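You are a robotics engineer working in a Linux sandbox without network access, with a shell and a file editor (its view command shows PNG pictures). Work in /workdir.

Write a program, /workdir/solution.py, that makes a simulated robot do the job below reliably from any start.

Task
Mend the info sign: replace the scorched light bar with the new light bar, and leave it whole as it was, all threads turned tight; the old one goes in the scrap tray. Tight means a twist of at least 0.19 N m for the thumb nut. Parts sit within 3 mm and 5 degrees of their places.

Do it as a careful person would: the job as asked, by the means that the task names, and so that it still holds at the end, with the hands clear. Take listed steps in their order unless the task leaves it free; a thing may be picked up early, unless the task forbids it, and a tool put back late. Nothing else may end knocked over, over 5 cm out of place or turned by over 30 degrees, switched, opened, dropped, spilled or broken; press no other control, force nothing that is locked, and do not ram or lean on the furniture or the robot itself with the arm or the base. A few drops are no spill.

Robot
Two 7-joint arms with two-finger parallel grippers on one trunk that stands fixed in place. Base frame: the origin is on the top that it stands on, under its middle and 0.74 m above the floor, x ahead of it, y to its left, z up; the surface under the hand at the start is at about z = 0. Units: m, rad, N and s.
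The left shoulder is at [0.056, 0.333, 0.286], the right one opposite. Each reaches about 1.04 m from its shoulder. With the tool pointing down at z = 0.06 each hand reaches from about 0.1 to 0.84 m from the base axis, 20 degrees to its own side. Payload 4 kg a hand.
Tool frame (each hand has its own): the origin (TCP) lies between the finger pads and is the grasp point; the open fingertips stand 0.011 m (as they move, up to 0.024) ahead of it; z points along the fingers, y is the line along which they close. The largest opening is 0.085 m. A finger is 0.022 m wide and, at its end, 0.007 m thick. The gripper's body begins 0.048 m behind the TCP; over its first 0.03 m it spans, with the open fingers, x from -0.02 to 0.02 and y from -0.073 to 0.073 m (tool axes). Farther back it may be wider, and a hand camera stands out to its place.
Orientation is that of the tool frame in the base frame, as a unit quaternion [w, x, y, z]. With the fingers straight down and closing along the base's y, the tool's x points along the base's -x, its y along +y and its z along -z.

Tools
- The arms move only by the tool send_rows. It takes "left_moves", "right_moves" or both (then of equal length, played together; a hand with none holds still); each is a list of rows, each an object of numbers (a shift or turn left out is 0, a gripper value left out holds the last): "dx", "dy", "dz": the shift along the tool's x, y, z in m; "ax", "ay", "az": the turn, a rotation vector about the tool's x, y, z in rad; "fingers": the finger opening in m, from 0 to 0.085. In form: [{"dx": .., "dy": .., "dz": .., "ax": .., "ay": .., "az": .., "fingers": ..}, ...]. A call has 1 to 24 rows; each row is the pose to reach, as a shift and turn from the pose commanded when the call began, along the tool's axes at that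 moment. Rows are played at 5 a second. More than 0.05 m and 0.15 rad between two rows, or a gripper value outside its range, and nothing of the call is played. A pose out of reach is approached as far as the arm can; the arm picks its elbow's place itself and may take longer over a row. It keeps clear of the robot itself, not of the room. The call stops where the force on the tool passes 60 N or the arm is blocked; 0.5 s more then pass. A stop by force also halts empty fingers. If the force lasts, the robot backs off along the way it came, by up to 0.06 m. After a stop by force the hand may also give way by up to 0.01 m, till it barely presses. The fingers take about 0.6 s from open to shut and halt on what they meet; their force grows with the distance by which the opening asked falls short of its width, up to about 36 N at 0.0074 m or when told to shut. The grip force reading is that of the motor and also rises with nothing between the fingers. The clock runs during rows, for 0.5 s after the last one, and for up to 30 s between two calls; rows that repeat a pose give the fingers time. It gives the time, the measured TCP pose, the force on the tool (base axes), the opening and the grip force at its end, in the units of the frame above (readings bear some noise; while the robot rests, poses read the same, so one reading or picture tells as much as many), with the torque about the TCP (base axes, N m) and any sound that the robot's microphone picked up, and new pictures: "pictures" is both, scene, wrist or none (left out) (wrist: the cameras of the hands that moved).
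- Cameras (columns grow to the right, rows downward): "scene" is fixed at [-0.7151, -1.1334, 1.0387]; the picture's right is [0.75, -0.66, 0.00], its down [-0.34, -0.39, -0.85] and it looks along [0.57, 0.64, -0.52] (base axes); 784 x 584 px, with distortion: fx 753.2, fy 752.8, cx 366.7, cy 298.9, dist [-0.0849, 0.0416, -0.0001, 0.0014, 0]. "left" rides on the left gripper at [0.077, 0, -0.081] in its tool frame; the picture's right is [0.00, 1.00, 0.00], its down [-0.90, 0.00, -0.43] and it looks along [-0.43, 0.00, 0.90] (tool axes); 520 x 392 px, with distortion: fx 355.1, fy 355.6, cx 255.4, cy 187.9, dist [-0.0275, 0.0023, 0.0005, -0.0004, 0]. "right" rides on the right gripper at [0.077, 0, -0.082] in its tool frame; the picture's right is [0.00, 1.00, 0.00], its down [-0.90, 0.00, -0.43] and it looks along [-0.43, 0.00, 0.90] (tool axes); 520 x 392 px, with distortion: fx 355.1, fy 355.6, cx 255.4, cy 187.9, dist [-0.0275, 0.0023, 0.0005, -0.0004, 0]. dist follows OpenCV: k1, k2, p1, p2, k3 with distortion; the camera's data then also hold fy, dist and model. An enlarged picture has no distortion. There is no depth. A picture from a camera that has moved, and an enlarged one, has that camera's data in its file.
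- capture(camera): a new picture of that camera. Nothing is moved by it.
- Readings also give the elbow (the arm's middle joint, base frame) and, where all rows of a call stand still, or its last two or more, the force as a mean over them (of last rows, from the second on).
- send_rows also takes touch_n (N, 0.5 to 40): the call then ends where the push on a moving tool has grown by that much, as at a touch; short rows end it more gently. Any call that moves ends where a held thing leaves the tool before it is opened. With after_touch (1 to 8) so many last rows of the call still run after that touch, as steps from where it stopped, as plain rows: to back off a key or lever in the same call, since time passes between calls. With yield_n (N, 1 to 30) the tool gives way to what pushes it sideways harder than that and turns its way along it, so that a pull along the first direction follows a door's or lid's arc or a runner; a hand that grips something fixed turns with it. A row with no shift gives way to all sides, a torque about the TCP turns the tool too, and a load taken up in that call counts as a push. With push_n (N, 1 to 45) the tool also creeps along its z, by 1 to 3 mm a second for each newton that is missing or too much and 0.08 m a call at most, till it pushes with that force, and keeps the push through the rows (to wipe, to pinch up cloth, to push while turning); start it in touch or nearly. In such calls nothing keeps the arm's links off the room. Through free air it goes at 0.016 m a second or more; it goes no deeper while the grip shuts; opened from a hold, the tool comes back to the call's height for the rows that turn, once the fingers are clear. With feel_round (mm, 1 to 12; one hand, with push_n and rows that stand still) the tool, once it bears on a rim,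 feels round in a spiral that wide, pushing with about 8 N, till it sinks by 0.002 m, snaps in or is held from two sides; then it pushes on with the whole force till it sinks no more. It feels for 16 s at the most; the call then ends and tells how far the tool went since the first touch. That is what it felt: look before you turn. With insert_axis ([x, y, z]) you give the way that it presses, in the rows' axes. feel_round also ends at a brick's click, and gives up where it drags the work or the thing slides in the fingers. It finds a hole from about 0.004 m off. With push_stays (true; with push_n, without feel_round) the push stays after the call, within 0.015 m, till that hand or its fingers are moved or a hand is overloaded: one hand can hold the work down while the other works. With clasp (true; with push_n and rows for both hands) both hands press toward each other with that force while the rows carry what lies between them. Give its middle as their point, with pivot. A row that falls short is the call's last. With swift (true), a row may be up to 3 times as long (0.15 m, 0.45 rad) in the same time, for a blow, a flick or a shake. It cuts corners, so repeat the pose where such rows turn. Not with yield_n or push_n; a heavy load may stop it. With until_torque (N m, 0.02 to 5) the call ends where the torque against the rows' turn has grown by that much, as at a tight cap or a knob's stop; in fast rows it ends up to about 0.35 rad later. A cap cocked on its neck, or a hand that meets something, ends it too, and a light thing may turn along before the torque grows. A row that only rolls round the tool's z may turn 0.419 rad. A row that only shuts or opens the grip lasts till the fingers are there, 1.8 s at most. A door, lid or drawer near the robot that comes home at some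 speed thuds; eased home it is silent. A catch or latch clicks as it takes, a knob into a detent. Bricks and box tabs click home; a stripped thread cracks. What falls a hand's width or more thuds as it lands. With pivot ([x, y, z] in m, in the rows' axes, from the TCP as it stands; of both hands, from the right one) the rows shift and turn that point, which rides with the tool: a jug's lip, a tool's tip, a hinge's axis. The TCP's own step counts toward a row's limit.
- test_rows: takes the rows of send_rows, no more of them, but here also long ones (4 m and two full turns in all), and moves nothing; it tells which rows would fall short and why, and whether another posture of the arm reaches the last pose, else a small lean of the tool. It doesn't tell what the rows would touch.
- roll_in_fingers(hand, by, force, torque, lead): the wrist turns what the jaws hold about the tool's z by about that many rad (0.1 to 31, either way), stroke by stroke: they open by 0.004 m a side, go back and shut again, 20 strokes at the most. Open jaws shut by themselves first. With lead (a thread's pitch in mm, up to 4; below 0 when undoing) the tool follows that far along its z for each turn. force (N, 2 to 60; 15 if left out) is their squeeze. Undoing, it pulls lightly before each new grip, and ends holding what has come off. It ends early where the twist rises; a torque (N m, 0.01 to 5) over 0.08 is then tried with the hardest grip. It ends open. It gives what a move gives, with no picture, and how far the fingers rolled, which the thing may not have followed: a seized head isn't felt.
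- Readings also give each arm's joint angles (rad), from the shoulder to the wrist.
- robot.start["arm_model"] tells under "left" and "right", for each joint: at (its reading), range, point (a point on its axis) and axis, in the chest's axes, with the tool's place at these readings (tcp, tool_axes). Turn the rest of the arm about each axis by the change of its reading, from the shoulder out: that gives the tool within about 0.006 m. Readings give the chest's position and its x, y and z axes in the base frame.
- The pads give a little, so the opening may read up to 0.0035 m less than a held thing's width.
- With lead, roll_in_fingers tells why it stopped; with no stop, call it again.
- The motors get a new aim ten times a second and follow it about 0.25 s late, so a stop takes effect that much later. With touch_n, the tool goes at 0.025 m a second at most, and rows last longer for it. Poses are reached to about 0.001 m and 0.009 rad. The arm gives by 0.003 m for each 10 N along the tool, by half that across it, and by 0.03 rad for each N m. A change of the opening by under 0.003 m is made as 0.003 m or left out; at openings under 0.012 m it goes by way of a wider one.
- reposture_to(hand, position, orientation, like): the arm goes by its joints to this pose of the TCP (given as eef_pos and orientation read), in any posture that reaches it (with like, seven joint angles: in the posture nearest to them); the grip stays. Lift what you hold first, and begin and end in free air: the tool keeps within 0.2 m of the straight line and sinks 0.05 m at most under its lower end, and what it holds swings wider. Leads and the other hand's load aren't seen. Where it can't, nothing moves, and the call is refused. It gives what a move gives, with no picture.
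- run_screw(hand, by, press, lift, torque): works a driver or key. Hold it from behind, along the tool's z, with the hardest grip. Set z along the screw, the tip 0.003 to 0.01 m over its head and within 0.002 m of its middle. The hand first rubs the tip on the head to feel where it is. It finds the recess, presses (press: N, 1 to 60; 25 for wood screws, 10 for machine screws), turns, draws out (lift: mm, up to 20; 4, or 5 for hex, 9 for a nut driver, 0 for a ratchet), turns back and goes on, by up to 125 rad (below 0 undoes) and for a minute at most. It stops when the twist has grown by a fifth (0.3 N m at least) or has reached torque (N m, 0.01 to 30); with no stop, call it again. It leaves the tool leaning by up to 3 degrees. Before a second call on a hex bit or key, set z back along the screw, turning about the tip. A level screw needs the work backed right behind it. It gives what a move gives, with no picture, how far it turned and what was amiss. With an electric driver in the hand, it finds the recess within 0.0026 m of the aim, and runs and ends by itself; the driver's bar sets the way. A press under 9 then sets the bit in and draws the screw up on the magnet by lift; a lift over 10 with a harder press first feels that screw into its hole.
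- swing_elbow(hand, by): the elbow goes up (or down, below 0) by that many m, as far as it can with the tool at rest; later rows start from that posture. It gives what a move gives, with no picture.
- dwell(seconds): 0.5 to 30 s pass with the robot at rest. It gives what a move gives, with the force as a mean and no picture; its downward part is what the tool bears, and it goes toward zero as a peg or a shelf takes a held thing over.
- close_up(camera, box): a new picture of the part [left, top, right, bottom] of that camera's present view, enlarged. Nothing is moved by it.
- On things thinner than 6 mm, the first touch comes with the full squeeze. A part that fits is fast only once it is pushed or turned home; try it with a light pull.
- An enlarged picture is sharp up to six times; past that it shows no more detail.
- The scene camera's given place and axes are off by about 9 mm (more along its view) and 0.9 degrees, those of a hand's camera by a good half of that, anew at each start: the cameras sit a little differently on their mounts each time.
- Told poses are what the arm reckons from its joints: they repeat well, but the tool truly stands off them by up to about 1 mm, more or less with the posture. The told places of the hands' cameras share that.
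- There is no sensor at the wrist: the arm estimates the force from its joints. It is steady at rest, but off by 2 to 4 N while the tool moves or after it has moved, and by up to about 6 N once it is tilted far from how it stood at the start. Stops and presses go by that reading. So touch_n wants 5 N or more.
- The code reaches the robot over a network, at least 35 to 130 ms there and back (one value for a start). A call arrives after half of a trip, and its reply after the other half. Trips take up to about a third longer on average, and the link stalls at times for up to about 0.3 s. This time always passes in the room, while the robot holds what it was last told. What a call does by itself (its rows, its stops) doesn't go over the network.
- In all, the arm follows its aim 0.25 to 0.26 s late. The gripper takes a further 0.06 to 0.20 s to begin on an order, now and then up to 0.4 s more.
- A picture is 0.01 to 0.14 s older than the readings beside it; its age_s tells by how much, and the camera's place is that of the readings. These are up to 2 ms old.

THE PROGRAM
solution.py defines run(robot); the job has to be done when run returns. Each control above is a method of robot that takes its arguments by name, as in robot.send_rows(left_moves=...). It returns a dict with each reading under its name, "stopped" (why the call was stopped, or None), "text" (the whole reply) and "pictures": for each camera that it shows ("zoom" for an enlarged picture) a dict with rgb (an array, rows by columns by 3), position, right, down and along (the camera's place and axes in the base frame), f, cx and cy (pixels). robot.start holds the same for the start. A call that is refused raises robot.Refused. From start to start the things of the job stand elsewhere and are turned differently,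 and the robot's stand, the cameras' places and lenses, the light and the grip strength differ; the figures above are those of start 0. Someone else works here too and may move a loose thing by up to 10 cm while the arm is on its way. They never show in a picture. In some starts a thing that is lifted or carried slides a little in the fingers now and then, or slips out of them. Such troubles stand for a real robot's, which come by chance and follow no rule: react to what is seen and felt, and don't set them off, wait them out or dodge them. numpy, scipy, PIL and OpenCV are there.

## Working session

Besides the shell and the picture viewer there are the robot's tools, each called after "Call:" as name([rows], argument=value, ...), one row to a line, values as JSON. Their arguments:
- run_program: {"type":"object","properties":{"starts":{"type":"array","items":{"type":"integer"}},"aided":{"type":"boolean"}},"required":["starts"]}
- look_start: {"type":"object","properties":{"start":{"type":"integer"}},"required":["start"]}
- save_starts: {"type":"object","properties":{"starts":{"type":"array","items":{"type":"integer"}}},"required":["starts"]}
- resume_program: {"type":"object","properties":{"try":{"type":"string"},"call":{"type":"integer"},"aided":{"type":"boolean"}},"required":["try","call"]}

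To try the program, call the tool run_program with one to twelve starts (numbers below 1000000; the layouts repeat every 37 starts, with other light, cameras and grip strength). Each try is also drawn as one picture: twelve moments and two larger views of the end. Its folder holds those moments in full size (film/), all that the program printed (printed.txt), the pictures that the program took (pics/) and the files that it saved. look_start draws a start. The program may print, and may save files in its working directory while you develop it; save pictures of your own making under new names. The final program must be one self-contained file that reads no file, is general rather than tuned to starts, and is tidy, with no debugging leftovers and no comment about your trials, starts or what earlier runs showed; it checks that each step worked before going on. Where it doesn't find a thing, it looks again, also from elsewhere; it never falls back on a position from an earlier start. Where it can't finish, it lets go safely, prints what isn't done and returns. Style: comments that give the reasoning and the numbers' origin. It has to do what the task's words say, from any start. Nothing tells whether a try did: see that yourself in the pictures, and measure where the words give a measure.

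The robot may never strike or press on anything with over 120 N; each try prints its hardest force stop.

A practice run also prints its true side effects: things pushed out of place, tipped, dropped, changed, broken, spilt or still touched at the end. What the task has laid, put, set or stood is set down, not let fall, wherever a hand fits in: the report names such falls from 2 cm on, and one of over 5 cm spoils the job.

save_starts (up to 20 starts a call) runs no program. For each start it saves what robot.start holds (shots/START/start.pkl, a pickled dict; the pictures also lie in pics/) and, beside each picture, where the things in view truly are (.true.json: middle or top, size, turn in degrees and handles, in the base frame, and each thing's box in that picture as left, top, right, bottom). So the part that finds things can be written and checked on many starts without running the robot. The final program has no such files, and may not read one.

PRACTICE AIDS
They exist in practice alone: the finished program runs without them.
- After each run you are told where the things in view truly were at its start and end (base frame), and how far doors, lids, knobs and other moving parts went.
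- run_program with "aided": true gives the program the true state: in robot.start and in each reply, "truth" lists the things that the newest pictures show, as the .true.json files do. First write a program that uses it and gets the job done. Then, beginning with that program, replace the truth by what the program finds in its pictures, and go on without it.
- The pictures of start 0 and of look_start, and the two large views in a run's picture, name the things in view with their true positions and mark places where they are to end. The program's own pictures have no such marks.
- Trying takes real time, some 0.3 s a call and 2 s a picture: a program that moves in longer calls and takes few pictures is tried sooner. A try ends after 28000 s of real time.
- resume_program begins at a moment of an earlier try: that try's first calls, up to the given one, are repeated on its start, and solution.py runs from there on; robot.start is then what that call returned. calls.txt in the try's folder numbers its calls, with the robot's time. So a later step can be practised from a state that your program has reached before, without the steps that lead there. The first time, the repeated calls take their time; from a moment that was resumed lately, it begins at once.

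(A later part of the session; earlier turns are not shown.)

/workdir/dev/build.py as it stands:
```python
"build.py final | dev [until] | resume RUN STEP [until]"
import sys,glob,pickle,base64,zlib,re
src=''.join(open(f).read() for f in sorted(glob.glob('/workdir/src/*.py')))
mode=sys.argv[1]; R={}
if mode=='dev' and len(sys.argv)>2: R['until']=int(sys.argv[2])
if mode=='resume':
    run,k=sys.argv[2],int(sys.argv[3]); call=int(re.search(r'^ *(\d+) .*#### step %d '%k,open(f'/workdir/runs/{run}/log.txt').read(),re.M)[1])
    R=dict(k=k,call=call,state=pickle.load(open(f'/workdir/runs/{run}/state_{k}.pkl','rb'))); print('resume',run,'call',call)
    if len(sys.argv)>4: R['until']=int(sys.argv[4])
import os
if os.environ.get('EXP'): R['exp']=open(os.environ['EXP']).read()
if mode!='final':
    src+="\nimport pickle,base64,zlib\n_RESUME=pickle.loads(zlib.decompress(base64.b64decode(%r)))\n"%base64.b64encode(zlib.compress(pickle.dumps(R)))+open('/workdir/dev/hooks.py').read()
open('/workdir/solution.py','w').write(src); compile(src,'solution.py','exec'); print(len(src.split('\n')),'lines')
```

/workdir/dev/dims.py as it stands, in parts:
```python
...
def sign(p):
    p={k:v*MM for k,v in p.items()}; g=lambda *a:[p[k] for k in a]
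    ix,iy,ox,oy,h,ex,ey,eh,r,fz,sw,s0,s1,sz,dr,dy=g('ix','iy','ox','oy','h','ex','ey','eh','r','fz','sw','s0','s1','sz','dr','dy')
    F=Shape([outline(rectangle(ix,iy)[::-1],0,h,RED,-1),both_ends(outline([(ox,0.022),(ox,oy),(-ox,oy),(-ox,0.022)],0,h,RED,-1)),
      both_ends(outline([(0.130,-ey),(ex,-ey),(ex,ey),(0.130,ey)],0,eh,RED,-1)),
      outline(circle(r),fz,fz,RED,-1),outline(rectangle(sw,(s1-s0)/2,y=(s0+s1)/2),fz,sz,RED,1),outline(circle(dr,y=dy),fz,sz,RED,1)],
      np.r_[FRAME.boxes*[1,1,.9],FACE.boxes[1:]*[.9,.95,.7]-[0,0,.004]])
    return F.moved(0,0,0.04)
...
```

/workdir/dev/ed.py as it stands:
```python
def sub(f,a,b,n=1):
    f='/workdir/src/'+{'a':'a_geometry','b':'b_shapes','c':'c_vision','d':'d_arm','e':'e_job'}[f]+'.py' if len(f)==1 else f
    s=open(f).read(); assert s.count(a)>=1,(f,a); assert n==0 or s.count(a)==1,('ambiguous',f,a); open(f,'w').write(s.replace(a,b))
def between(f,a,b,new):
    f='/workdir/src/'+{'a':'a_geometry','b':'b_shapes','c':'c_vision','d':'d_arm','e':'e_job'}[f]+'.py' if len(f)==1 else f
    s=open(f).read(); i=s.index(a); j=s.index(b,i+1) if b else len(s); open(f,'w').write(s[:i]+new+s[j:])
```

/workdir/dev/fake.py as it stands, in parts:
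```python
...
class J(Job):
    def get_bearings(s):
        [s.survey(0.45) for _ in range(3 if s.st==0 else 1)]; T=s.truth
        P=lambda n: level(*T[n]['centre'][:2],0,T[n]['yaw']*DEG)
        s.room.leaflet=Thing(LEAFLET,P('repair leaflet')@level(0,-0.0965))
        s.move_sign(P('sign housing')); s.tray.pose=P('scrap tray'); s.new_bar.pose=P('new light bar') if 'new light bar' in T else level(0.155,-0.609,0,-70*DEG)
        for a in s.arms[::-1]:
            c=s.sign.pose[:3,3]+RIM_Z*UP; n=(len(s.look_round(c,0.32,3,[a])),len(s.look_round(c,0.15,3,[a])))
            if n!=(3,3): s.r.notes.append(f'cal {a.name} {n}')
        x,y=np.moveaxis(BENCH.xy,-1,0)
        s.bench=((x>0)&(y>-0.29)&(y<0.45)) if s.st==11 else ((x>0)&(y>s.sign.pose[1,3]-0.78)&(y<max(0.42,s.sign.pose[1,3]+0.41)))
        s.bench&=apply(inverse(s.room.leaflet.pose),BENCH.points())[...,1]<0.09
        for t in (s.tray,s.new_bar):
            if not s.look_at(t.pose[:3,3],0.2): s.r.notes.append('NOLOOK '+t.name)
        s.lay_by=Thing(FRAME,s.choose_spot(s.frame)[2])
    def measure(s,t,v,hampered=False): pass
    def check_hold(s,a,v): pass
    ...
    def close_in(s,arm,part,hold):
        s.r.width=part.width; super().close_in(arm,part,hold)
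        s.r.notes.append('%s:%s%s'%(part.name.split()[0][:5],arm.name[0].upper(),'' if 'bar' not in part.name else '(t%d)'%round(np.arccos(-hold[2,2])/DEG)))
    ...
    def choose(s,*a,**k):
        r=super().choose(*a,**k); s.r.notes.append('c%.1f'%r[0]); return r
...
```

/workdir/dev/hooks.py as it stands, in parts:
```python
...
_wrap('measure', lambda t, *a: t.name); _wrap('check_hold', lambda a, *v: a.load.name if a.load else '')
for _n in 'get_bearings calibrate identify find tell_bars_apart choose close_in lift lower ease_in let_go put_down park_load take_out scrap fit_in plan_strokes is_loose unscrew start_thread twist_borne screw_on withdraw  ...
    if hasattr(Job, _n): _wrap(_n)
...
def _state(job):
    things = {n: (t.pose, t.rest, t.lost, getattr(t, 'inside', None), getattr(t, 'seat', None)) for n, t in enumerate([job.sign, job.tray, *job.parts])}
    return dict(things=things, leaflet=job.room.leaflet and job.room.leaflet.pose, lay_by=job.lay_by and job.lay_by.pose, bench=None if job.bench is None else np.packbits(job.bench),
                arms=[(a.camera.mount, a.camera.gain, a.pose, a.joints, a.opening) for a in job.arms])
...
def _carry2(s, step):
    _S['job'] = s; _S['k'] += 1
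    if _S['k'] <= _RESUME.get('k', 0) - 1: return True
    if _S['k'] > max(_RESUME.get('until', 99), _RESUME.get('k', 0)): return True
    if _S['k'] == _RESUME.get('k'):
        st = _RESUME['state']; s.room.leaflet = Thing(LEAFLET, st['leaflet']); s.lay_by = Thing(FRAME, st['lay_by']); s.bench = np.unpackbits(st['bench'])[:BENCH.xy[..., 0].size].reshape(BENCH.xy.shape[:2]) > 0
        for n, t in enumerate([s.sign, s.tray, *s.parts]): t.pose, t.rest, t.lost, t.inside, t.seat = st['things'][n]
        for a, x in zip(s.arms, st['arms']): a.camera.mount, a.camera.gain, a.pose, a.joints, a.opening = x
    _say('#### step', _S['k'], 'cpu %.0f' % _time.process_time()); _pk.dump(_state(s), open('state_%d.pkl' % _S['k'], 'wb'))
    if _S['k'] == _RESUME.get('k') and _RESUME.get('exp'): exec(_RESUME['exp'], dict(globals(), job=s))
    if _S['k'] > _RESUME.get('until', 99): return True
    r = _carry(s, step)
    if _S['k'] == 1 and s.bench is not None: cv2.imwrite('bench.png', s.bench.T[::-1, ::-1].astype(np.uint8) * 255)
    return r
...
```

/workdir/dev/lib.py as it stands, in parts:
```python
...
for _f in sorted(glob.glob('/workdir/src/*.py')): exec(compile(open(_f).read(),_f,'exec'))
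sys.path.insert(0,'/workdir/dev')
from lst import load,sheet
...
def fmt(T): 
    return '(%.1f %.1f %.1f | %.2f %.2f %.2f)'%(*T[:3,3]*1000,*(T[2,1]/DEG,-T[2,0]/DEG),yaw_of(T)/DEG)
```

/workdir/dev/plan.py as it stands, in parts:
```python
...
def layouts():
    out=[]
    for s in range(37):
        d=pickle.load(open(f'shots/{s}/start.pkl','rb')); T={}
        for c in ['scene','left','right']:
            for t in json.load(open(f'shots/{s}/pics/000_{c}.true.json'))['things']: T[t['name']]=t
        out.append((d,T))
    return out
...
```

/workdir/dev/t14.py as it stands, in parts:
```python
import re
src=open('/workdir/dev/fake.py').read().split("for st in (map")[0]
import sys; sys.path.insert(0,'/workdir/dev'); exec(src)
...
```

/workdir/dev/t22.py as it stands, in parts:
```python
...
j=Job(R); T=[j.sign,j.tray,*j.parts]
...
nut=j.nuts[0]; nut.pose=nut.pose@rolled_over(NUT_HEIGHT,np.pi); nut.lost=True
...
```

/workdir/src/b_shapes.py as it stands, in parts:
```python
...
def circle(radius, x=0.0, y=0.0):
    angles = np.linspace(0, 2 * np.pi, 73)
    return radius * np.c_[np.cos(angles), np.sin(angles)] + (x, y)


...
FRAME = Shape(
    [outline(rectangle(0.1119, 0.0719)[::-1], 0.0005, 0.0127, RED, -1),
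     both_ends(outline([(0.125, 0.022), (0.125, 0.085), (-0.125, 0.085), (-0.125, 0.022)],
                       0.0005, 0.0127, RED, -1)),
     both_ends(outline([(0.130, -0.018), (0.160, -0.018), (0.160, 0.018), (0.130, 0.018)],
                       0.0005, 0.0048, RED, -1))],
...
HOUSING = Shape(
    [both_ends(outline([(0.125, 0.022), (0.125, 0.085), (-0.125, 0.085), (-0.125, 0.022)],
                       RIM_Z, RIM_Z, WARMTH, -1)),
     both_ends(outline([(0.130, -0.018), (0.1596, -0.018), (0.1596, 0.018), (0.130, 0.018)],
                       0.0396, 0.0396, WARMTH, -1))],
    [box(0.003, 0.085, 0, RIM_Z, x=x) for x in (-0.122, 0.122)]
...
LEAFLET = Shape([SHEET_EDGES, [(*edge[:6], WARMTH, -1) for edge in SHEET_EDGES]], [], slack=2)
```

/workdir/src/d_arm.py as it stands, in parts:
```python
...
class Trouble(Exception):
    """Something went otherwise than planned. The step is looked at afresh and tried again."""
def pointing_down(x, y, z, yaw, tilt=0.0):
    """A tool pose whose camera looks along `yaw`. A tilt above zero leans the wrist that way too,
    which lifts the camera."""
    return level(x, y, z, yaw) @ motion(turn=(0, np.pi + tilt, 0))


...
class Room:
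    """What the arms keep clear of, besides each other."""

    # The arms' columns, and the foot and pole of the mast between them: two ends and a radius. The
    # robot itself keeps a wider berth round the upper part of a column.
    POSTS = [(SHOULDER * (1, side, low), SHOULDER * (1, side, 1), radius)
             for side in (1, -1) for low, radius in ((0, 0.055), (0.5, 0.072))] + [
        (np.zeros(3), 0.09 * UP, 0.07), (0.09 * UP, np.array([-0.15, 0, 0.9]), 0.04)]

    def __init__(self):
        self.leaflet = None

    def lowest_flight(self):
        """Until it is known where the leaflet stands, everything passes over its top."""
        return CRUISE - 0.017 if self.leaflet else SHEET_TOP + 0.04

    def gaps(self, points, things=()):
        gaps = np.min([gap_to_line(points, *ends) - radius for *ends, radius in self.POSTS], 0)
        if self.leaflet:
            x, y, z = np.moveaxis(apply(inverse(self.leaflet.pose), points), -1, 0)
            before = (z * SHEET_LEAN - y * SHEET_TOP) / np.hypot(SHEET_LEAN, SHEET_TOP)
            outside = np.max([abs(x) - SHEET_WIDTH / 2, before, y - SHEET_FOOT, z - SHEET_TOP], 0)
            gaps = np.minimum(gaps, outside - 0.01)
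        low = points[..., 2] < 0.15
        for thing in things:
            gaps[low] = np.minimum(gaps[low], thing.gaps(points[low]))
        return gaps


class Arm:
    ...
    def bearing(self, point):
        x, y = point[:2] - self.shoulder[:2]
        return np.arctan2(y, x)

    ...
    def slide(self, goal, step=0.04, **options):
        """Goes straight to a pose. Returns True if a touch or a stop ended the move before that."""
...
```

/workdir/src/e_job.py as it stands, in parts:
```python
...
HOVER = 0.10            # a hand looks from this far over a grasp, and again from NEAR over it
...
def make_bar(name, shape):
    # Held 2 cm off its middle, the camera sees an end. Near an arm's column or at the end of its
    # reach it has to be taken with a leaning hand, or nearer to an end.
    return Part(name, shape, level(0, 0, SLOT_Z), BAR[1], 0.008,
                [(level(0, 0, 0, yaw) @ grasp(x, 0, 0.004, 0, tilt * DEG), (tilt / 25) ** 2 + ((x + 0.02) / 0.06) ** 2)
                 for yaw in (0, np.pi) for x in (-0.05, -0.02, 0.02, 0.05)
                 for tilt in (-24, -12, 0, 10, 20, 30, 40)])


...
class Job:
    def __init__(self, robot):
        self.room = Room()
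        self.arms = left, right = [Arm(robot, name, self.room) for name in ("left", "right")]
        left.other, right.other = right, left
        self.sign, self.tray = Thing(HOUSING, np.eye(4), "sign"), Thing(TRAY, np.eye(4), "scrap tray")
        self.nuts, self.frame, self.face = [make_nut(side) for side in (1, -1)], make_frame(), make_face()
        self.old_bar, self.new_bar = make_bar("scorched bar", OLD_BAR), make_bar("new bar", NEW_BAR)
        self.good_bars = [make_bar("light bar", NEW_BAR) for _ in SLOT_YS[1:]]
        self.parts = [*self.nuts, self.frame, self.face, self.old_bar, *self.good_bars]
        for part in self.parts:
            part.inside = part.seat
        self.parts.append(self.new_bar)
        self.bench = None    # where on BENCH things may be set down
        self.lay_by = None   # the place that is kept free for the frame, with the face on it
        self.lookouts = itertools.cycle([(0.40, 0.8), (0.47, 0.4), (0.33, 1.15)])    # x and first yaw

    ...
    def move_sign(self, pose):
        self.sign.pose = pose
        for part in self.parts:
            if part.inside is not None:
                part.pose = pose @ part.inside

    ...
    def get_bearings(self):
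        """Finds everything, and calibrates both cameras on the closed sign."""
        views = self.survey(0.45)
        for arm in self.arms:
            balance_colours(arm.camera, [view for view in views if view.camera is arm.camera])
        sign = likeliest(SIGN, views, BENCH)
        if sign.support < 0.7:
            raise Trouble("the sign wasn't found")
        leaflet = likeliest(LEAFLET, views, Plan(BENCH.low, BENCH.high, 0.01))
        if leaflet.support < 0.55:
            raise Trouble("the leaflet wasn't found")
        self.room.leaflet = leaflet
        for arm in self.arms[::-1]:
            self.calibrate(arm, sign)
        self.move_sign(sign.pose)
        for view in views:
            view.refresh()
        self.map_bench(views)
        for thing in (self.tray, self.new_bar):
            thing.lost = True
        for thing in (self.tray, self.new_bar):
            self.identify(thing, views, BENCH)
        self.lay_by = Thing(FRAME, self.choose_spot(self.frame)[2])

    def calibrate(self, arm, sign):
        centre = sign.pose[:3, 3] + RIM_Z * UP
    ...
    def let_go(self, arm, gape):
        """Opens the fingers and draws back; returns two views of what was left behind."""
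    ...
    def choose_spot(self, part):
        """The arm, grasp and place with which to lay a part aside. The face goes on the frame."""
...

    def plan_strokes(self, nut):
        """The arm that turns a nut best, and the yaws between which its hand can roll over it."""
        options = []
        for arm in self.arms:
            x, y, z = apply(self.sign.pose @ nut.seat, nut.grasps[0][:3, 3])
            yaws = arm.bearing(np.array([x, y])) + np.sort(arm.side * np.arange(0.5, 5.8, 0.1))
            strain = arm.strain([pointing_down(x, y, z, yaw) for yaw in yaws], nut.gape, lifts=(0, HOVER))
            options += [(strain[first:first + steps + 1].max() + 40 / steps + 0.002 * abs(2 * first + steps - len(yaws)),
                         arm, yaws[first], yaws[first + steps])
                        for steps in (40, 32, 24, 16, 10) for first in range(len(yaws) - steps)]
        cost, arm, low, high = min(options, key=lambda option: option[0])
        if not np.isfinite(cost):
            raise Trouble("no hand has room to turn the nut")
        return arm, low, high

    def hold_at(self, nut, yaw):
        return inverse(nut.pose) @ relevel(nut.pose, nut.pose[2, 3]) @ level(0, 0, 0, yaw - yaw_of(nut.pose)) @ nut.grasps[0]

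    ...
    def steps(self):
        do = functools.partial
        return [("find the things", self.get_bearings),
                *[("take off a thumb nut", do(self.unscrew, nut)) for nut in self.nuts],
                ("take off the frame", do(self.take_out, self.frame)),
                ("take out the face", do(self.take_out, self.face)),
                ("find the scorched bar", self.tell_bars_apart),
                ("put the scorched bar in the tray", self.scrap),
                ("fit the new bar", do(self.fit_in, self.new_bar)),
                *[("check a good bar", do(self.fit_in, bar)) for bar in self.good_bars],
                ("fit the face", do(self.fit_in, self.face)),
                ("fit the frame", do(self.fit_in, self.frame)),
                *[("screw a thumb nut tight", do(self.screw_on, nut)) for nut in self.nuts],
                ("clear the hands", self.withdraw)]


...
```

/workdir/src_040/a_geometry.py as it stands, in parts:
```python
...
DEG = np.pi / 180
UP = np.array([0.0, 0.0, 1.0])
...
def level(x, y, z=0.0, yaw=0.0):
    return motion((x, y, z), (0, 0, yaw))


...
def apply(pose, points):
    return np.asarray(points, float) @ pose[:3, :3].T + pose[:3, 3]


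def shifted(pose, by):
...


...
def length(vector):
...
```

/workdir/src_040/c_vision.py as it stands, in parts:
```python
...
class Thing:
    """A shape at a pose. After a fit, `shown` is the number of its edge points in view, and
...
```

```bash
cd /workdir; sed -e 's/ q \[[^]]*\]//' runs/041_start5/log.txt | cut -c1-330
```

```text
  68    0.0 #### step 2 cpu 1
  69  197.0     L repo   -> (461.7 90.5 293.7 | 0.32 -0.27 -166.90) F [ 0.8 -0.5  1.2] Tz 0.04 w 0.0851  
  70  199.9     L repo   -> (445.9 445.3 378.8 | -0.06 -0.10 -119.43) F [ 2.7 -0.1  1.1] Tz 0.14 w 0.0851  
  71  202.8     L repo   -> (199.4 620.2 449.7 | 0.03 0.16 -71.61) F [ 1.  -0.8  0.9] Tz 0.08 w 0.0851  
  72  206.6     R repo   -> (562.6 -272.7 351.5 | 0.85 1.88 115.99) F [-2.1 -2.7 -0.9] Tz -0.1 w 0.0851  
  73  210.4     R repo   -> (215.3 294.2 179.6 | 0.10 0.13 167.14) F [-2.  -2.3 -0.8] Tz -0.12 w 0.0851  
  73  210.4 test -13 0.135 every row is in reach
  73  210.4 test -13 0.128 every row is in reach
  73  210.4 test -13 0.124 every row is in reach
  73  210.4 test -13 0.12 every row is in reach
  73  210.4 test -13 0.116 right hand would fall short: row 1 (row 1: the arm would meet the other arm; short by 0.005 m and 0.0 rad; no clear posture reaches the last pose from here; it does with the tool turned by [0.052, 0.262, 0.0] rad about the base axes)
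  73  210.4 test -13 0.11 right hand would fall short: row 1 (row 1: the arm would meet the other arm; short by 0.011 m and 0.0 rad; no clear posture reaches the last pose from here; it does with the tool turned by [0.052, 0.262, 0.0] rad about the base axes)
  73  210.4 test -13 0.1 right hand would fall short: row 1 (row 1: the arm would meet the other arm; short by 0.021 m and 0.0 rad; no clear posture reaches the last pose from here; it does with the tool turned by [0.052, 0.262, 0.0] rad about the base axes)
  74  212.4     R send 1x{'dx': -0.0244, 'dz': -0.0005, 'ax': 0.0018, 'ay': -0.0022, 'az': 0.0025} {'touch_n': 8} -> (191.4 299.4 180.5 | 0.10 0.13 167.14) F [-0.5 -3.2 -0.5] Tz -0.11 w 0.0851  
  74  212.4 went 0.135 0.13491597385039325
  75  213.3     R send 1x{'dx': -0.0069, 'dy': -0.0003, 'dz': 0.0005, 'ax': 0.0018, 'ay': -0.0022, 'az': 0.0025} {'touch_n': 8} -> (185.5 301.2 180.4 | -0.20 -0.25 166.45) F [-0.8 -4.2 -1.7] Tz -0.13 w 0.0851  
  75  213.3 went 0.128 0.12876214505824296
  76  214.0     R send 1x{'dx': -0.0048, 'dy': 0.0002, 'dz': 0.0004, 'ax': -0.0035, 'ay': 0.0044, 'az': -0.0097} {'touch_n': 8} -> (180.1 302.1 179.8 | -0.01 0.11 167.37) F [-1.6 -2.4 -0.2] Tz -0.09 w 0.0851  
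  76  214.0 went 0.124 0.12329809406475027
  77  214.8     R send 1x{'dx': -0.0033, 'dy': -0.0002, 'dz': -0.0002, 'ax': -0.0002, 'ay': -0.002, 'az': 0.0065} {'touch_n': 8} -> (178.1 303.3 179.5 | 0.10 0.13 166.90) F [-0.8 -2.   0.4] Tz -0.08 w 0.0851  
  77  214.8 went 0.12 0.12108055170009759
  78  215.6     R send 1x{'dx': -0.0051, 'dy': 0.0006, 'dz': -0.0005, 'ax': 0.0018, 'ay': -0.0022, 'az': -0.0017} {'touch_n': 8} -> (178.1 303.3 179.8 | -0.01 0.11 166.90) F [-0.9 -2.   0.5] Tz -0.05 w 0.0851  TEXT ['right hand out of reach, approached as far as the arm can: row 1 (row 1: the arm would meet the other arm; short 
  78  215.6 went 0.116 0.12108055170009759
  79  216.4     R send 1x{'dx': -0.0111, 'dy': 0.0006, 'dz': -0.0002, 'ax': -0.0002, 'ay': -0.002, 'az': -0.0017} {'touch_n': 8} -> (178.1 303.3 179.7 | -0.01 0.11 166.90) F [-0.9 -2.2  0.7] Tz -0.06 w 0.0851  TEXT ['right hand out of reach, approached as far as the arm can: row 1 (row 1: the arm would meet the other arm; short 
  79  216.4 went 0.11 0.12108055170009759
  80  217.3     R send 1x{'dx': 0.0389, 'dy': 0.0005, 'dz': -0.0002, 'ax': -0.0002, 'ay': -0.002, 'az': -0.0017}  -> (216.4 293.5 179.7 | 0.11 0.01 166.90) F [-2.2 -3.6 -1.1] Tz -0.01 w 0.0851  
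  81  219.8     R repo   -> (173.2 216.4 180.5 | 0.00 0.00 134.97) F [-0.8 -1.5 -0.9] Tz -0.08 w 0.0851  
  81  219.8 test -45 0.135 every row is in reach
  81  219.8 test -45 0.128 every row is in reach
  81  219.8 test -45 0.124 every row is in reach
  81  219.8 test -45 0.12 every row is in reach
  81  219.8 test -45 0.116 right hand would fall short: row 1 (row 1: the arm would meet the other arm; short by 0.006 m and 0.0 rad; no clear posture reaches the last pose from here; it does with the tool turned by [0.0, 0.262, 0.0] rad about the base axes)
  81  219.8 test -45 0.11 right hand would fall short: row 1 (row 1: the arm would meet the other arm; short by 0.012 m and 0.0 rad; no clear posture reaches the last pose from here; it does with the tool turned by [0.0, 0.262, 0.0] rad about the base axes)
  81  219.8 test -45 0.1 right hand would fall short: row 1 (row 1: the arm would meet the other arm; short by 0.021 m and 0.0 rad; no clear posture reaches the last pose from here; it does with the tool turned by [0.192, 0.192, 0.0] rad about the base axes)
  82  221.9     R send 1x{'dx': -0.0254, 'dy': -0.0003, 'dz': 0.0005, 'az': -0.0005} {'touch_n': 8} -> (155.6 235.3 179.4 | 0.11 0.04 135.08) F [-1.3 -3.8 -1.2] Tz 0.0 w 0.0851  
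  82  221.9 went 0.135 0.13456392532919065
  83  222.8     R send 1x{'dx': -0.0066, 'dy': 0.0006, 'dz': -0.0006, 'ax': 0.0018, 'ay': -0.0008, 'az': 0.0014} {'touch_n': 8} -> (150.5 239.5 179.9 | 0.11 0.04 135.08) F [-1.5 -2.7  0.1] Tz -0.04 w 0.0851  
  83  222.8 went 0.128 0.12798632739476512
  84  223.6     R send 1x{'dx': -0.004, 'dz': -0.0001, 'ax': 0.0018, 'ay': -0.0008, 'az': 0.0014} {'touch_n': 8} -> (147.4 241.9 179.7 | 0.11 0.04 135.08) F [-1.  -0.2  0. ] Tz -0.15 w 0.0851  
  84  223.6 went 0.124 0.12409822722343782
  85  224.4     R send 1x{'dx': -0.0041, 'dy': -0.0005, 'dz': -0.0003, 'ax': 0.0018, 'ay': -0.0008, 'az': 0.0014} {'touch_n': 8} -> (145.5 244.8 180.5 | -0.41 0.08 134.61) F [-1.4 -1.6 -0.3] Tz -0.11 w 0.0851  
  85  224.4 went 0.12 0.1207033139561628
  86  225.2     R send 1x{'dx': -0.0047, 'dy': 0.0002, 'dz': 0.0005, 'ax': -0.0071, 'ay': -0.0014, 'az': -0.0068} {'touch_n': 8} -> (145.5 244.6 180.3 | -0.41 0.08 134.61) F [-1.3 -1.4 -0.2] Tz -0.13 w 0.0851  TEXT ['right hand out of reach, approached as far as the arm can: row 1 (row 1: the arm would meet the other arm; short 
  86  225.2 went 0.116 0.12084456959251418
  87  225.9     R send 1x{'dx': -0.0108, 'dy': 0.0001, 'dz': 0.0003, 'ax': -0.0071, 'ay': -0.0014, 'az': -0.0068} {'touch_n': 8} -> (145.5 244.7 180.4 | -0.41 0.08 134.61) F [-1.4 -1.6 -0.3] Tz -0.14 w 0.0851  TEXT ['right hand out of reach, approached as far as the arm can: row 1 (row 1: the arm would meet the other arm; short 
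  87  225.9 went 0.11 0.12077392102602284
  88  226.7     R send 1x{'dx': 0.0392, 'dy': -0.0001, 'dz': 0.0005, 'ax': -0.0071, 'ay': -0.0014, 'az': -0.0068}  -> (172.7 216.3 178.8 | 0.15 -0.06 135.08) F [-2.4 -1.6  0.3] Tz -0.19 w 0.0851  
  89  229.6     R repo   -> (488.5 -75.8 286.6 | 0.40 -0.25 90.65) F [-2.4  0.  -2.2] Tz -0.06 w 0.0851  
  90  232.4     R repo   -> (460.5 -450.2 378.1 | 0.02 -0.26 45.90) F [-2.  -1.2 -0.6] Tz -0.22 w 0.0851  
  91  235.2     R repo   -> (199.5 -620.1 450.8 | -0.00 -0.23 1.26) F [-1.2 -1.8 -2.1] Tz -0.04 w 0.0851  
  91  235.2 END cpu 1
```

```bash
cd /workdir; sed -i 's/((0, 0.055), (0.5, 0.072))/((0, 0.055), (0.5, 0.078))/' src/d_arm.py; cat > /tmp/p2.py <<'E'
import sys; sys.path.insert(0,'/workdir/dev')
from ed import *
between('e','    def plan_strokes(self','    def hold_at','''    def best_strokes(self, nut, sign_pose):
        """The cost of the best way to turn a nut: its arm, and the yaws between which the hand rolls."""
        options, place = [], apply(sign_pose @ nut.seat, nut.grasps[0][:3, 3])
        for arm in self.arms:
            yaws = arm.bearing(place) + np.sort(arm.side * np.arange(0.5, 5.8, 0.1))
            strain = arm.strain([pointing_down(*place, yaw) for yaw in yaws], nut.gape, lifts=(0, HOVER))
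            options += [(strain[first:first + steps + 1].max() + 40 / steps + 0.002 * abs(2 * first + steps - len(yaws)),
                         arm, yaws[first], yaws[first + steps])
                        for steps in (40, 32, 24, 16, 10) for first in range(len(yaws) - steps)]
        return min(options, key=lambda option: option[0])

    def plan_strokes(self, nut):
        cost, *strokes = self.best_strokes(nut, self.sign.pose)
        if not np.isfinite(cost):
            raise Trouble("no hand has room to turn the nut")
        return strokes

''')
sub('e','for tilt in (-24, -12, 0, 10, 20, 30, 40)','for tilt in (-40, -32, -24, -12, 0, 10, 20, 30, 40)')
E
python /tmp/p2.py; cat > dev/t35.py <<'E'
from lib import *
from plan import layouts
LAY=layouts(); np.set_printoptions(precision=2,suppress=True,linewidth=220)
class R: pass
for st in range(37):
    r=R(); r.start=LAY[st][0]; j=Job(r); T=LAY[st][1]
    P=lambda n: level(*T[n]['centre'][:2],0,T[n]['yaw']*DEG)
    j.room.leaflet=Thing(LEAFLET,P('repair leaflet')@level(0,-0.0965)); j.move_sign(P('sign housing')); t0=time.time()
    c=lambda by: max(j.best_strokes(n,shifted(j.sign.pose,by))[0] for n in j.nuts)
    near=[c(0.004*level(0,0,0,a)[:3,0]) for a in np.arange(4)*np.pi/2]
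    print(st,'%.2f'%c((0,0,0)),'worst4mm %.2f'%max(near),np.array([c(0.025*level(0,0,0,a)[:3,0]) for a in np.arange(8)*np.pi/4]),'%.1fs'%(time.time()-t0))
E
python dev/t35.py
```

```text
0 1.77 worst4mm 1.90 [1.29 1.29 2.17 3.1  3.29 2.07 1.7  1.3 ] 0.3s
1 1.09 worst4mm 1.10 [1.01 1.03 1.12 1.17 1.03 1.   1.01 1.02] 0.3s
2 1.00 worst4mm 1.00 [1. 1. 1. 1. 1. 1. 1. 1.] 0.3s
3 1.03 worst4mm 1.04 [1.01 1.03 1.12 1.06 1.   1.   1.   1.01] 0.3s
4 1.00 worst4mm 1.00 [1.   1.   1.   1.   1.41 1.5  1.28 1.  ] 0.3s
5 inf worst4mm inf [1.53 2.27  inf  inf  inf  inf 2.96 2.08] 0.2s
6 2.56 worst4mm 2.90 [1.19 1.09 1.63 3.46 4.85 4.62 2.69 1.42] 0.3s
7 1.02 worst4mm 1.04 [1.02 1.06 1.16 1.06 1.   1.   1.   1.01] 0.3s
8 1.00 worst4mm 1.03 [1.01 1.   1.   1.27 1.28 1.29 1.1  1.07] 0.2s
9 1.69 worst4mm 1.70 [1.28 1.29 1.64 2.32 2.18 1.71 1.47 1.29] 0.2s
10 1.00 worst4mm 1.00 [1. 1. 1. 1. 1. 1. 1. 1.] 0.3s
11 1.00 worst4mm 1.00 [1. 1. 1. 1. 1. 1. 1. 1.] 0.3s
12 1.00 worst4mm 1.00 [1. 1. 1. 1. 1. 1. 1. 1.] 0.3s
13 1.02 worst4mm 1.02 [1.   1.   1.02 1.08 1.11 1.06 1.01 1.  ] 0.3s
14 1.00 worst4mm 1.00 [1. 1. 1. 1. 1. 1. 1. 1.] 0.3s
15 1.56 worst4mm 1.70 [1.01 1.   1.   1.28 1.71 1.72 1.71 1.37] 0.2s
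16 1.02 worst4mm 1.03 [1.   1.   1.02 1.08 1.11 1.06 1.01 1.  ] 0.3s
17 1.02 worst4mm 1.02 [1.   1.   1.   1.02 1.18 1.21 1.02 1.  ] 0.3s
18 1.70 worst4mm 1.70 [1.28 1.29 1.65 1.71 2.06 2.34 1.74 1.3 ] 0.3s
19 1.00 worst4mm 1.00 [1. 1. 1. 1. 1. 1. 1. 1.] 0.3s
20 1.00 worst4mm 1.00 [1.14 1.   1.   1.   1.   1.   1.   1.  ] 0.3s
21 1.00 worst4mm 1.01 [1.   1.   1.   1.04 1.06 1.03 1.   1.  ] 0.2s
22 1.02 worst4mm 1.09 [1.   1.   1.   1.   1.44 1.72 1.71 1.17] 0.3s
23 1.00 worst4mm 1.00 [1. 1. 1. 1. 1. 1. 1. 1.] 0.3s
24 1.00 worst4mm 1.00 [1.   1.   1.   1.   1.01 1.   1.   1.  ] 0.2s
25 1.00 worst4mm 1.00 [1.   1.   1.   1.   1.   1.01 1.   1.  ] 0.3s
26 1.00 worst4mm 1.00 [1. 1. 1. 1. 1. 1. 1. 1.] 0.3s
27 1.31 worst4mm 1.35 [1.12 1.17 1.32 1.51 1.33 1.14 1.14 1.16] 0.3s
28 1.00 worst4mm 1.01 [1.   1.01 1.08 1.02 1.   1.   1.   1.  ] 0.3s
29 1.71 worst4mm 1.71 [1.33 1.01 1.08 1.71 1.73 1.78 1.72 1.7 ] 0.3s
30 1.00 worst4mm 1.00 [1. 1. 1. 1. 1. 1. 1. 1.] 0.3s
31 1.00 worst4mm 1.00 [1. 1. 1. 1. 1. 1. 1. 1.] 0.2s
32 1.00 worst4mm 1.00 [1. 1. 1. 1. 1. 1. 1. 1.] 0.3s
33 1.34 worst4mm 1.42 [1.21 1.28 1.46 1.63 1.2  1.07 1.07 1.19] 0.3s
34 1.00 worst4mm 1.00 [1.   1.   1.   1.   1.01 1.01 1.   1.  ] 0.3s
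35 1.72 worst4mm 1.72 [1.24 1.71 1.72 2.05 1.82 1.52 1.   1.  ] 0.2s
36 1.01 worst4mm 1.01 [1.   1.   1.   1.03 1.08 1.06 1.01 1.  ] 0.2s
```

```bash
cd /workdir; cat > /tmp/p3.py <<'E'
import sys; sys.path.insert(0,'/workdir/dev')
from ed import *
sub('e','''        self.lay_by = Thing(FRAME, self.choose_spot(self.frame)[2])

    def calibrate''','''        self.berth = self.choose_berth()

    def calibrate''')
sub('e','''        self.lay_by = None   # the place that is kept free for the frame, with the face on it
''','''        self.berth = None    # where the sign is worked on
        self.lay_by = None   # the place that is kept free for the frame, with the face on it
''')
sub('e','''    def hold_at(self''','''    def choose_berth(self):
        """The sign stays where it is, unless a nut stands so near to the robot that no hand turns it
        well. Then it is drawn aside by half of the 5 cm that anything may be moved."""
        def cost(pose):
            return max(self.best_strokes(nut, pose)[0] for nut in self.nuts)

        def is_free(pose):
            foot = apply(pose, HOUSING.edges[:, :3] * (1, 1, 0) + 0.01 * UP)
            return self.room.gaps(foot, (self.tray, self.new_bar)).min() > 0.005

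        if cost(self.sign.pose) < 2.2:
            return self.sign.pose
        aside = [shifted(self.sign.pose, (*shift, 0)) for shift in circle(0.025)[:-1:9]]
        return min([self.sign.pose, *filter(is_free, aside)], key=cost)

    def make_room(self):
        if length((self.berth - self.sign.pose)[:2, 3]) > 0.01:
            cost, arm, hold, _ = self.choose(self.face, [self.berth @ self.face.inside])
            if not np.isfinite(cost):
                raise Trouble("no hand can draw the sign aside")
            self.close_in(arm, self.face, hold)
            start = arm.pose
            arm.slide(shifted(start, (self.berth - self.sign.pose)[:3, 3]), 0.003)
            self.move_sign(shifted(self.sign.pose, (arm.pose - start)[:3, 3]))
            self.measure(self.sign, self.let_go(arm, self.face.gape))
        self.lay_by = Thing(FRAME, self.choose_spot(self.frame)[2])

    def hold_at(self''')
sub('e','''        return [("find the things", self.get_bearings),
''','''        return [("find the things", self.get_bearings),
                ("make room for the work", self.make_room),
''')
sub('/workdir/dev/fake.py','''        s.lay_by=Thing(FRAME,s.choose_spot(s.frame)[2])
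''','''        s.berth=s.choose_berth()
        if s.berth is not s.sign.pose: s.r.notes.append('BERTH '+fmt(s.berth))
''')
sub('/workdir/dev/hooks.py','get_bearings calibrate','get_bearings make_room calibrate')
sub('/workdir/dev/hooks.py','lay_by=job.lay_by and job.lay_by.pose,','lay_by=job.lay_by and job.lay_by.pose, berth=job.berth,')
sub('/workdir/dev/hooks.py',"s.lay_by = Thing(FRAME, st['lay_by']);","s.lay_by = Thing(FRAME, st['lay_by']); s.berth = st['berth'];")
E
python /tmp/p3.py; python dev/fake.py 2>&1 | sed -e 's/LIMIT left \[[^]]*\] //g' | cut -c1-330
```

```text
0 sim 910 cpu 3 cal right (2, 3) c1.1 thumb:L sweep2.4 thumb:R c1.1 frame:L c0.2 face:L c1.1 scorc:R(t0) c0.9 new:R(t0) c0.2 face:L c0.5 frame:L c0.1 thumb:L sweep2.4 c0.2 thumb:R
1 sim 819 cpu 3 c1.9 thumb:L thumb:R c1.9 frame:R via1 c0.1 face:R via1 c1.0 scorc:R(t0) c1.0 new:L(t0) c0.1 face:R via1 c0.6 frame:R via1 c0.2 thumb:L c0.2 thumb:R
2 sim 856 cpu 3 c2.2 thumb:L via1 thumb:R c2.2 frame:L via1 c0.1 face:R via1 c0.6 scorc:R(t12) c1.2 new:L(t0) c0.1 face:R via1 c0.5 frame:L via1 c0.2 thumb:L c0.2 thumb:R
3 sim 805 cpu 3 c2.0 thumb:L thumb:R c2.0 frame:L c0.1 face:L c1.0 scorc:R(t0) c1.1 new:L(t0) c0.1 face:L c0.6 frame:L c0.2 thumb:L c0.2 thumb:R
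4 sim 776 cpu 5 c2.0 thumb:L thumb:L c2.0 frame:R via1 c0.2 face:R via1 c1.0 scorc:R(t0) c6.1 c2.6 new:R(t24) c1.0 new:R(t0) c0.2 face:R via1 c0.6 frame:R via1 c0.2 thumb:L c0.2 thumb:L
5 sim 841 cpu 3 cal right (2, 3) BERTH (330.0 221.0 0.0 | 0.00 -0.00 -34.00) c0.0 face:R c1.5 thumb:L sweep3.2 thumb:R via1 c1.5 frame:L c0.3 face:L c0.2 scorc:R(t0) c0.3 new:L(t0) c0.3 face:L c0.5 frame:L c0.1 thumb:L sweep3.2 c0.2 thumb:R
6 sim 847 cpu 3 BERTH (262.7 -27.3 0.0 | 0.00 -0.00 -27.00) c0.0 face:L c1.7 thumb:L via1 thumb:R c1.7 frame:L c0.1 face:R via1 c1.2 scorc:R(t12) via1 c1.4 new:R(t0) c0.1 face:R c0.5 frame:L c0.2 thumb:L c0.2 thumb:R
7 sim 759 cpu 3 c1.6 thumb:L thumb:R c1.6 frame:L c0.2 face:L c1.0 scorc:R(t0) c1.0 new:L(t0) c0.2 face:L c0.6 frame:L c0.2 thumb:L c0.2 thumb:R
8 sim 783 cpu 2 via1 c2.4 via1 thumb:L thumb:L c2.4 frame:R c0.5 face:R via1 c0.5 scorc:R(t12) c0.5 new:R(t0) c0.5 face:R c0.6 frame:R c0.2 via1 thumb:L c0.2 thumb:L
9 sim 782 cpu 2 cal right (2, 3) c1.6 thumb:L sweep3.2 thumb:R c1.6 frame:L c0.1 face:L c1.0 scorc:R(t0) c1.0 new:L(t0) c0.1 face:L c0.5 frame:L c0.1 thumb:L sweep3.2 c0.2 thumb:R
10 sim 764 cpu 3 c1.3 thumb:L thumb:L c1.3 frame:L c0.1 face:L c1.0 scorc:R(t0) c1.2 new:R(t0) c0.1 face:L c0.5 frame:L c0.2 thumb:L c0.2 thumb:L
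11 sim 842 cpu 4 cal left (2, 3) via1 c1.6 via1 thumb:L via1 thumb:R c1.6 frame:R c0.1 face:R via1 c0.5 scorc:L(t12) via1 c4.2 c1.5 new:L(t24) c0.2 via1 new:R(t0) c0.1 face:R c0.5 frame:R c0.1 via1 thumb:L c0.2 thumb:R
12 sim 804 cpu 5 c1.5 thumb:R thumb:L c1.6 frame:L c0.1 face:R c1.1 scorc:R(t0) c2.3 c1.8 new:R(t12) c1.2 new:R(t0) c0.1 face:R c0.5 frame:L c0.1 thumb:R c0.2 thumb:L
13 sim 803 cpu 2 c2.5 thumb:R thumb:L c2.5 frame:R via1 c0.2 face:R via1 c1.0 scorc:L(t0) c1.0 new:L(t0) c0.2 face:R via1 c0.6 frame:R via1 c0.2 thumb:R c0.2 thumb:L
14 sim 778 cpu 3 c1.6 thumb:R thumb:L c1.6 frame:L c0.1 face:L c0.6 scorc:R(t12) c0.2 new:L(t0) c0.1 face:L c0.5 frame:L c0.1 thumb:R c0.2 thumb:L
15 sim 763 cpu 3 c2.0 thumb:L thumb:L c2.0 frame:R via1 c0.2 face:R via1 c1.4 scorc:R(t12) c1.2 new:R(t0) c0.2 face:R via1 c0.6 via1 frame:R via1 c0.2 via1 thumb:L c0.2 thumb:L
16 sim 768 cpu 2 cal right (2, 3) c1.8 thumb:L thumb:L c1.8 frame:L c0.1 face:L c1.0 scorc:R(t0) c1.0 new:L(t0) c0.1 face:L c0.5 frame:L c0.2 thumb:L c0.2 thumb:L
17 sim 788 cpu 3 c1.6 thumb:L thumb:R c1.6 frame:L c0.1 face:R c0.2 scorc:R(t0) c1.0 new:L(t10) c0.1 face:R c0.5 frame:L c0.1 thumb:L c0.1 thumb:R
18 sim 775 cpu 5 c2.0 sweep2.4 thumb:L thumb:L c2.0 frame:R via1 c0.4 face:R via1 c1.2 scorc:R(t12) c1.8 c1.4 new:R(t0) c0.4 face:R via1 c0.6 via1 frame:R via1 sweep2.4 c0.2 via1 thumb:L c0.2 thumb:L
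19 sim 809 cpu 3 c1.8 thumb:L thumb:L c1.8 frame:R via1 c0.2 face:R via1 c1.0 scorc:R(t0) c1.0 new:L(t0) c0.2 face:R via1 c0.6 via1 frame:R via1 c0.2 thumb:L c0.2 thumb:L
20 sim 823 cpu 2 cal right (2, 3) c1.8 thumb:R thumb:L c1.8 frame:L c0.2 face:L c0.2 scorc:L(t0) c0.6 new:L(t0) c0.2 face:L c0.6 frame:L c0.2 thumb:R c0.2 thumb:L
21 sim 763 cpu 7 cal left (2, 3) c1.3 thumb:R thumb:L c1.4 frame:L c0.1 face:L c1.6 c1.2 scorc:R(t12) c2.2 c2.0 new:R(t0) c0.1 face:L c0.6 frame:L c0.2 thumb:R c0.2 thumb:L
22 sim 768 cpu 2 c1.3 thumb:L thumb:L c1.3 frame:L c0.2 face:L c1.0 via1 scorc:R(t0) via1 c1.3 new:R(t0) c0.2 face:L c0.6 frame:L c0.2 thumb:L c0.1 thumb:L
23 sim 758 cpu 2 c1.8 thumb:L thumb:L c1.8 frame:L c0.1 face:R via1 c0.2 scorc:R(t0) c1.3 new:R(t12) c0.1 face:R c0.5 frame:L c0.1 thumb:L c0.2 thumb:L
24 sim 733 cpu 2 cal right (2, 3) c1.8 thumb:L thumb:L c1.8 frame:L c0.1 face:L c1.0 scorc:R(t0) c1.1 new:L(t0) c0.1 face:L c0.5 frame:L c0.2 thumb:L c0.2 thumb:L
25 sim 818 cpu 5 c1.3 thumb:R thumb:L c1.3 frame:L c0.1 face:L c1.0 scorc:R(t0) c8.9 c3.3 new:R(t32) c1.1 new:R(t0) c0.1 face:L c0.5 frame:L c0.2 thumb:R c0.4 thumb:L
26 sim 775 cpu 3 c1.3 thumb:L thumb:L c1.3 frame:L c0.1 face:L c0.2 scorc:R(t0) c1.0 new:L(t0) c0.1 face:L c0.6 frame:L c0.1 thumb:L c0.2 thumb:L
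27 sim 812 cpu 5 c2.4 thumb:L thumb:L c2.4 frame:L c0.6 face:L c1.0 scorc:R(t0) c2.4 c1.2 new:L(t0) c1.0 new:R(t0) c0.6 face:L c0.6 frame:L c0.2 thumb:L c0.5 thumb:L
28 sim 824 cpu 2 c1.9 thumb:L thumb:R c1.9 frame:R via1 c0.1 face:R via1 c1.0 scorc:R(t0) c1.0 new:L(t0) c0.1 face:R via1 c0.6 frame:R via1 c0.1 thumb:L c0.2 thumb:R
29 sim 799 cpu 5 c1.7 sweep2.4 thumb:L thumb:L c1.7 frame:R c0.1 face:R c0.2 scorc:R(t0) c2.6 c1.1 new:R(t12) c0.3 new:R(t0) c0.1 face:R c0.6 frame:R sweep2.4 c0.2 thumb:L c0.1 thumb:L
30 sim 832 cpu 3 c1.9 thumb:L thumb:R c1.9 frame:R via1 c0.1 face:R via1 c1.0 scorc:R(t0) c0.9 new:L(t0) c0.1 face:R via1 c0.6 frame:R via1 c0.2 thumb:L c0.3 thumb:R
31 sim 789 cpu 2 cal right (2, 3) c1.6 thumb:L thumb:L c1.6 frame:L via1 c0.1 face:L via1 c1.0 scorc:R(t0) c1.0 new:L(t0) c0.1 face:L via1 c0.5 frame:L via1 c0.2 thumb:L c0.2 thumb:L
32 sim 777 cpu 3 c1.8 thumb:L thumb:L c1.8 frame:R via1 c0.1 face:R via1 c0.2 scorc:R(t0) c0.2 new:L(t0) c0.1 face:R via1 c0.6 frame:R via1 c0.1 thumb:L c0.1 thumb:L
33 sim 806 cpu 2 cal right (2, 3) c1.7 thumb:L thumb:R c1.7 frame:L c0.1 face:L c0.9 scorc:R(t0) c1.2 new:L(t0) c0.1 face:L c0.5 frame:L c0.2 thumb:L c0.4 thumb:R
34 sim 850 cpu 2 c1.7 thumb:R thumb:L c1.7 frame:L c0.2 face:L c1.0 scorc:R(t0) c1.5 new:L(t0) c0.2 face:L c0.6 frame:L c0.2 thumb:R c0.2 thumb:L
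35 sim 806 cpu 2 c2.1 thumb:L sweep2.4 thumb:R c2.1 frame:L c0.1 face:R c0.2 scorc:R(t0) c0.2 new:L(t0) c0.1 face:R c0.5 frame:L c0.2 thumb:L sweep2.4 c0.2 thumb:R
36 sim 835 cpu 6 cal right (2, 3) c2.1 thumb:R thumb:L c2.1 frame:R via1 c0.1 face:R via1 c1.0 scorc:R(t0) c2.5 c1.2 new:L(t0) c1.0 new:R(t0) c0.1 face:R via1 c0.6 via1 frame:R via1 c0.2 thumb:R c0.2 thumb:L
```

```bash
cd /workdir; python dev/build.py dev; rm -rf src_042; cp -r src src_042
```

```text
1893 lines
```

Call:
run_program(starts=[5,25,9], aided=true)

```text
start 5: the program ran to its end; ended at 1479 s after 692 calls; force stops 0; side effects: none; picture: runs/042_start5/film.png
truly, at the start (base frame, m): sign housing middle [0.305, 0.221, 0.027], turned -34.0 degrees; new light bar middle [0.113, -0.143, 0.008], turned 148.0 degrees; sign face middle [0.305, 0.221, 0.047], turned -34.0 degrees; sign frame middle [0.305, 0.221, 0.047], turned -34.0 degrees; thumb nut middle [0.185, 0.303, 0.053], turned -34.0 degrees; thumb nut middle [0.425, 0.14, 0.053], turned -34.0 degrees; scrap top [0.394, -0.181, 0.004], turned -172.0 degrees; scrap tray middle [0.394, -0.181, 0.014], turned -172.0 degrees; repair leaflet middle [0.684, 0.028, 0.133], turned -101.0 degrees
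truly, at the end (base frame, m): sign housing middle [0.324, 0.222, 0.027], turned -35.0 degrees; sign face middle [0.325, 0.221, 0.047], turned -35.0 degrees; sign frame middle [0.325, 0.222, 0.047], turned -35.0 degrees; thumb nut middle [0.205, 0.304, 0.053], turned 137.0 degrees; thumb nut middle [0.444, 0.139, 0.053], turned 106.0 degrees; scorched light bar middle [0.394, -0.181, 0.012], turned 8.0 degrees; scrap top [0.394, -0.181, 0.004], turned -172.0 degrees
Trying again: the nut is no longer on its stud.
Trying again: the thumb nut slipped out of the fingers.
The sign is mended.

start 25: the program ran to its end; ended at 1422 s after 756 calls; force stops 0; side effects: none; picture: runs/042_start25/film.png
truly, at the start (base frame, m): sign housing middle [0.313, -0.103, 0.027], turned -57.0 degrees; new light bar middle [0.161, -0.402, 0.008], turned 71.0 degrees; sign face middle [0.313, -0.103, 0.047], turned -57.0 degrees; sign frame middle [0.313, -0.103, 0.047], turned -57.0 degrees; thumb nut middle [0.234, 0.019, 0.053], turned -57.0 degrees; thumb nut middle [0.392, -0.224, 0.053], turned -57.0 degrees; scrap top [0.464, -0.502, 0.004], turned 82.0 degrees; scrap tray middle [0.464, -0.502, 0.014], turned 82.0 degrees; repair leaflet middle [0.675, -0.327, 0.133], turned -84.0 degrees
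truly, at the end (base frame, m): sign housing middle [0.311, -0.104, 0.027], turned -58.0 degrees; sign face middle [0.31, -0.104, 0.047], turned -57.0 degrees; sign frame middle [0.311, -0.104, 0.047], turned -58.0 degrees; thumb nut middle [0.233, 0.018, 0.053], turned -52.0 degrees; thumb nut middle [0.389, -0.226, 0.053], turned 22.0 degrees; scorched light bar middle [0.464, -0.502, 0.012], turned -99.0 degrees; scrap top [0.464, -0.502, 0.004], turned 82.0 degrees
Trying again: the frame slipped out of the fingers.
Trying again: the frame didn't go into its place.
Trying again: the fingers didn't close on the thumb nut.
The sign is mended.

start 9: the program ran to its end; ended at 1015 s after 466 calls; force stops 0; side effects: none; picture: runs/042_start9/film.png
truly, at the start (base frame, m): sign housing middle [0.342, 0.19, 0.027], turned -25.0 degrees; new light bar middle [0.232, -0.197, 0.008], turned 117.0 degrees; sign face middle [0.342, 0.19, 0.047], turned -25.0 degrees; sign frame middle [0.342, 0.19, 0.047], turned -25.0 degrees; thumb nut middle [0.211, 0.253, 0.053], turned -25.0 degrees; thumb nut middle [0.473, 0.128, 0.053], turned -25.0 degrees; scrap top [0.456, -0.216, 0.004], turned 148.0 degrees; scrap tray middle [0.456, -0.216, 0.014], turned 148.0 degrees; repair leaflet middle [0.727, 0.14, 0.133], turned -92.0 degrees
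truly, at the end (base frame, m): sign housing middle [0.342, 0.192, 0.027], turned -25.0 degrees; sign face middle [0.342, 0.191, 0.047], turned -25.0 degrees; sign frame middle [0.343, 0.192, 0.047], turned -26.0 degrees; thumb nut middle [0.211, 0.254, 0.053], turned 43.0 degrees; thumb nut middle [0.473, 0.13, 0.053], turned 107.0 degrees; scorched light bar middle [0.457, -0.217, 0.012], turned -32.0 degrees; scrap top [0.456, -0.216, 0.004], turned 148.0 degrees
The sign is mended.
```

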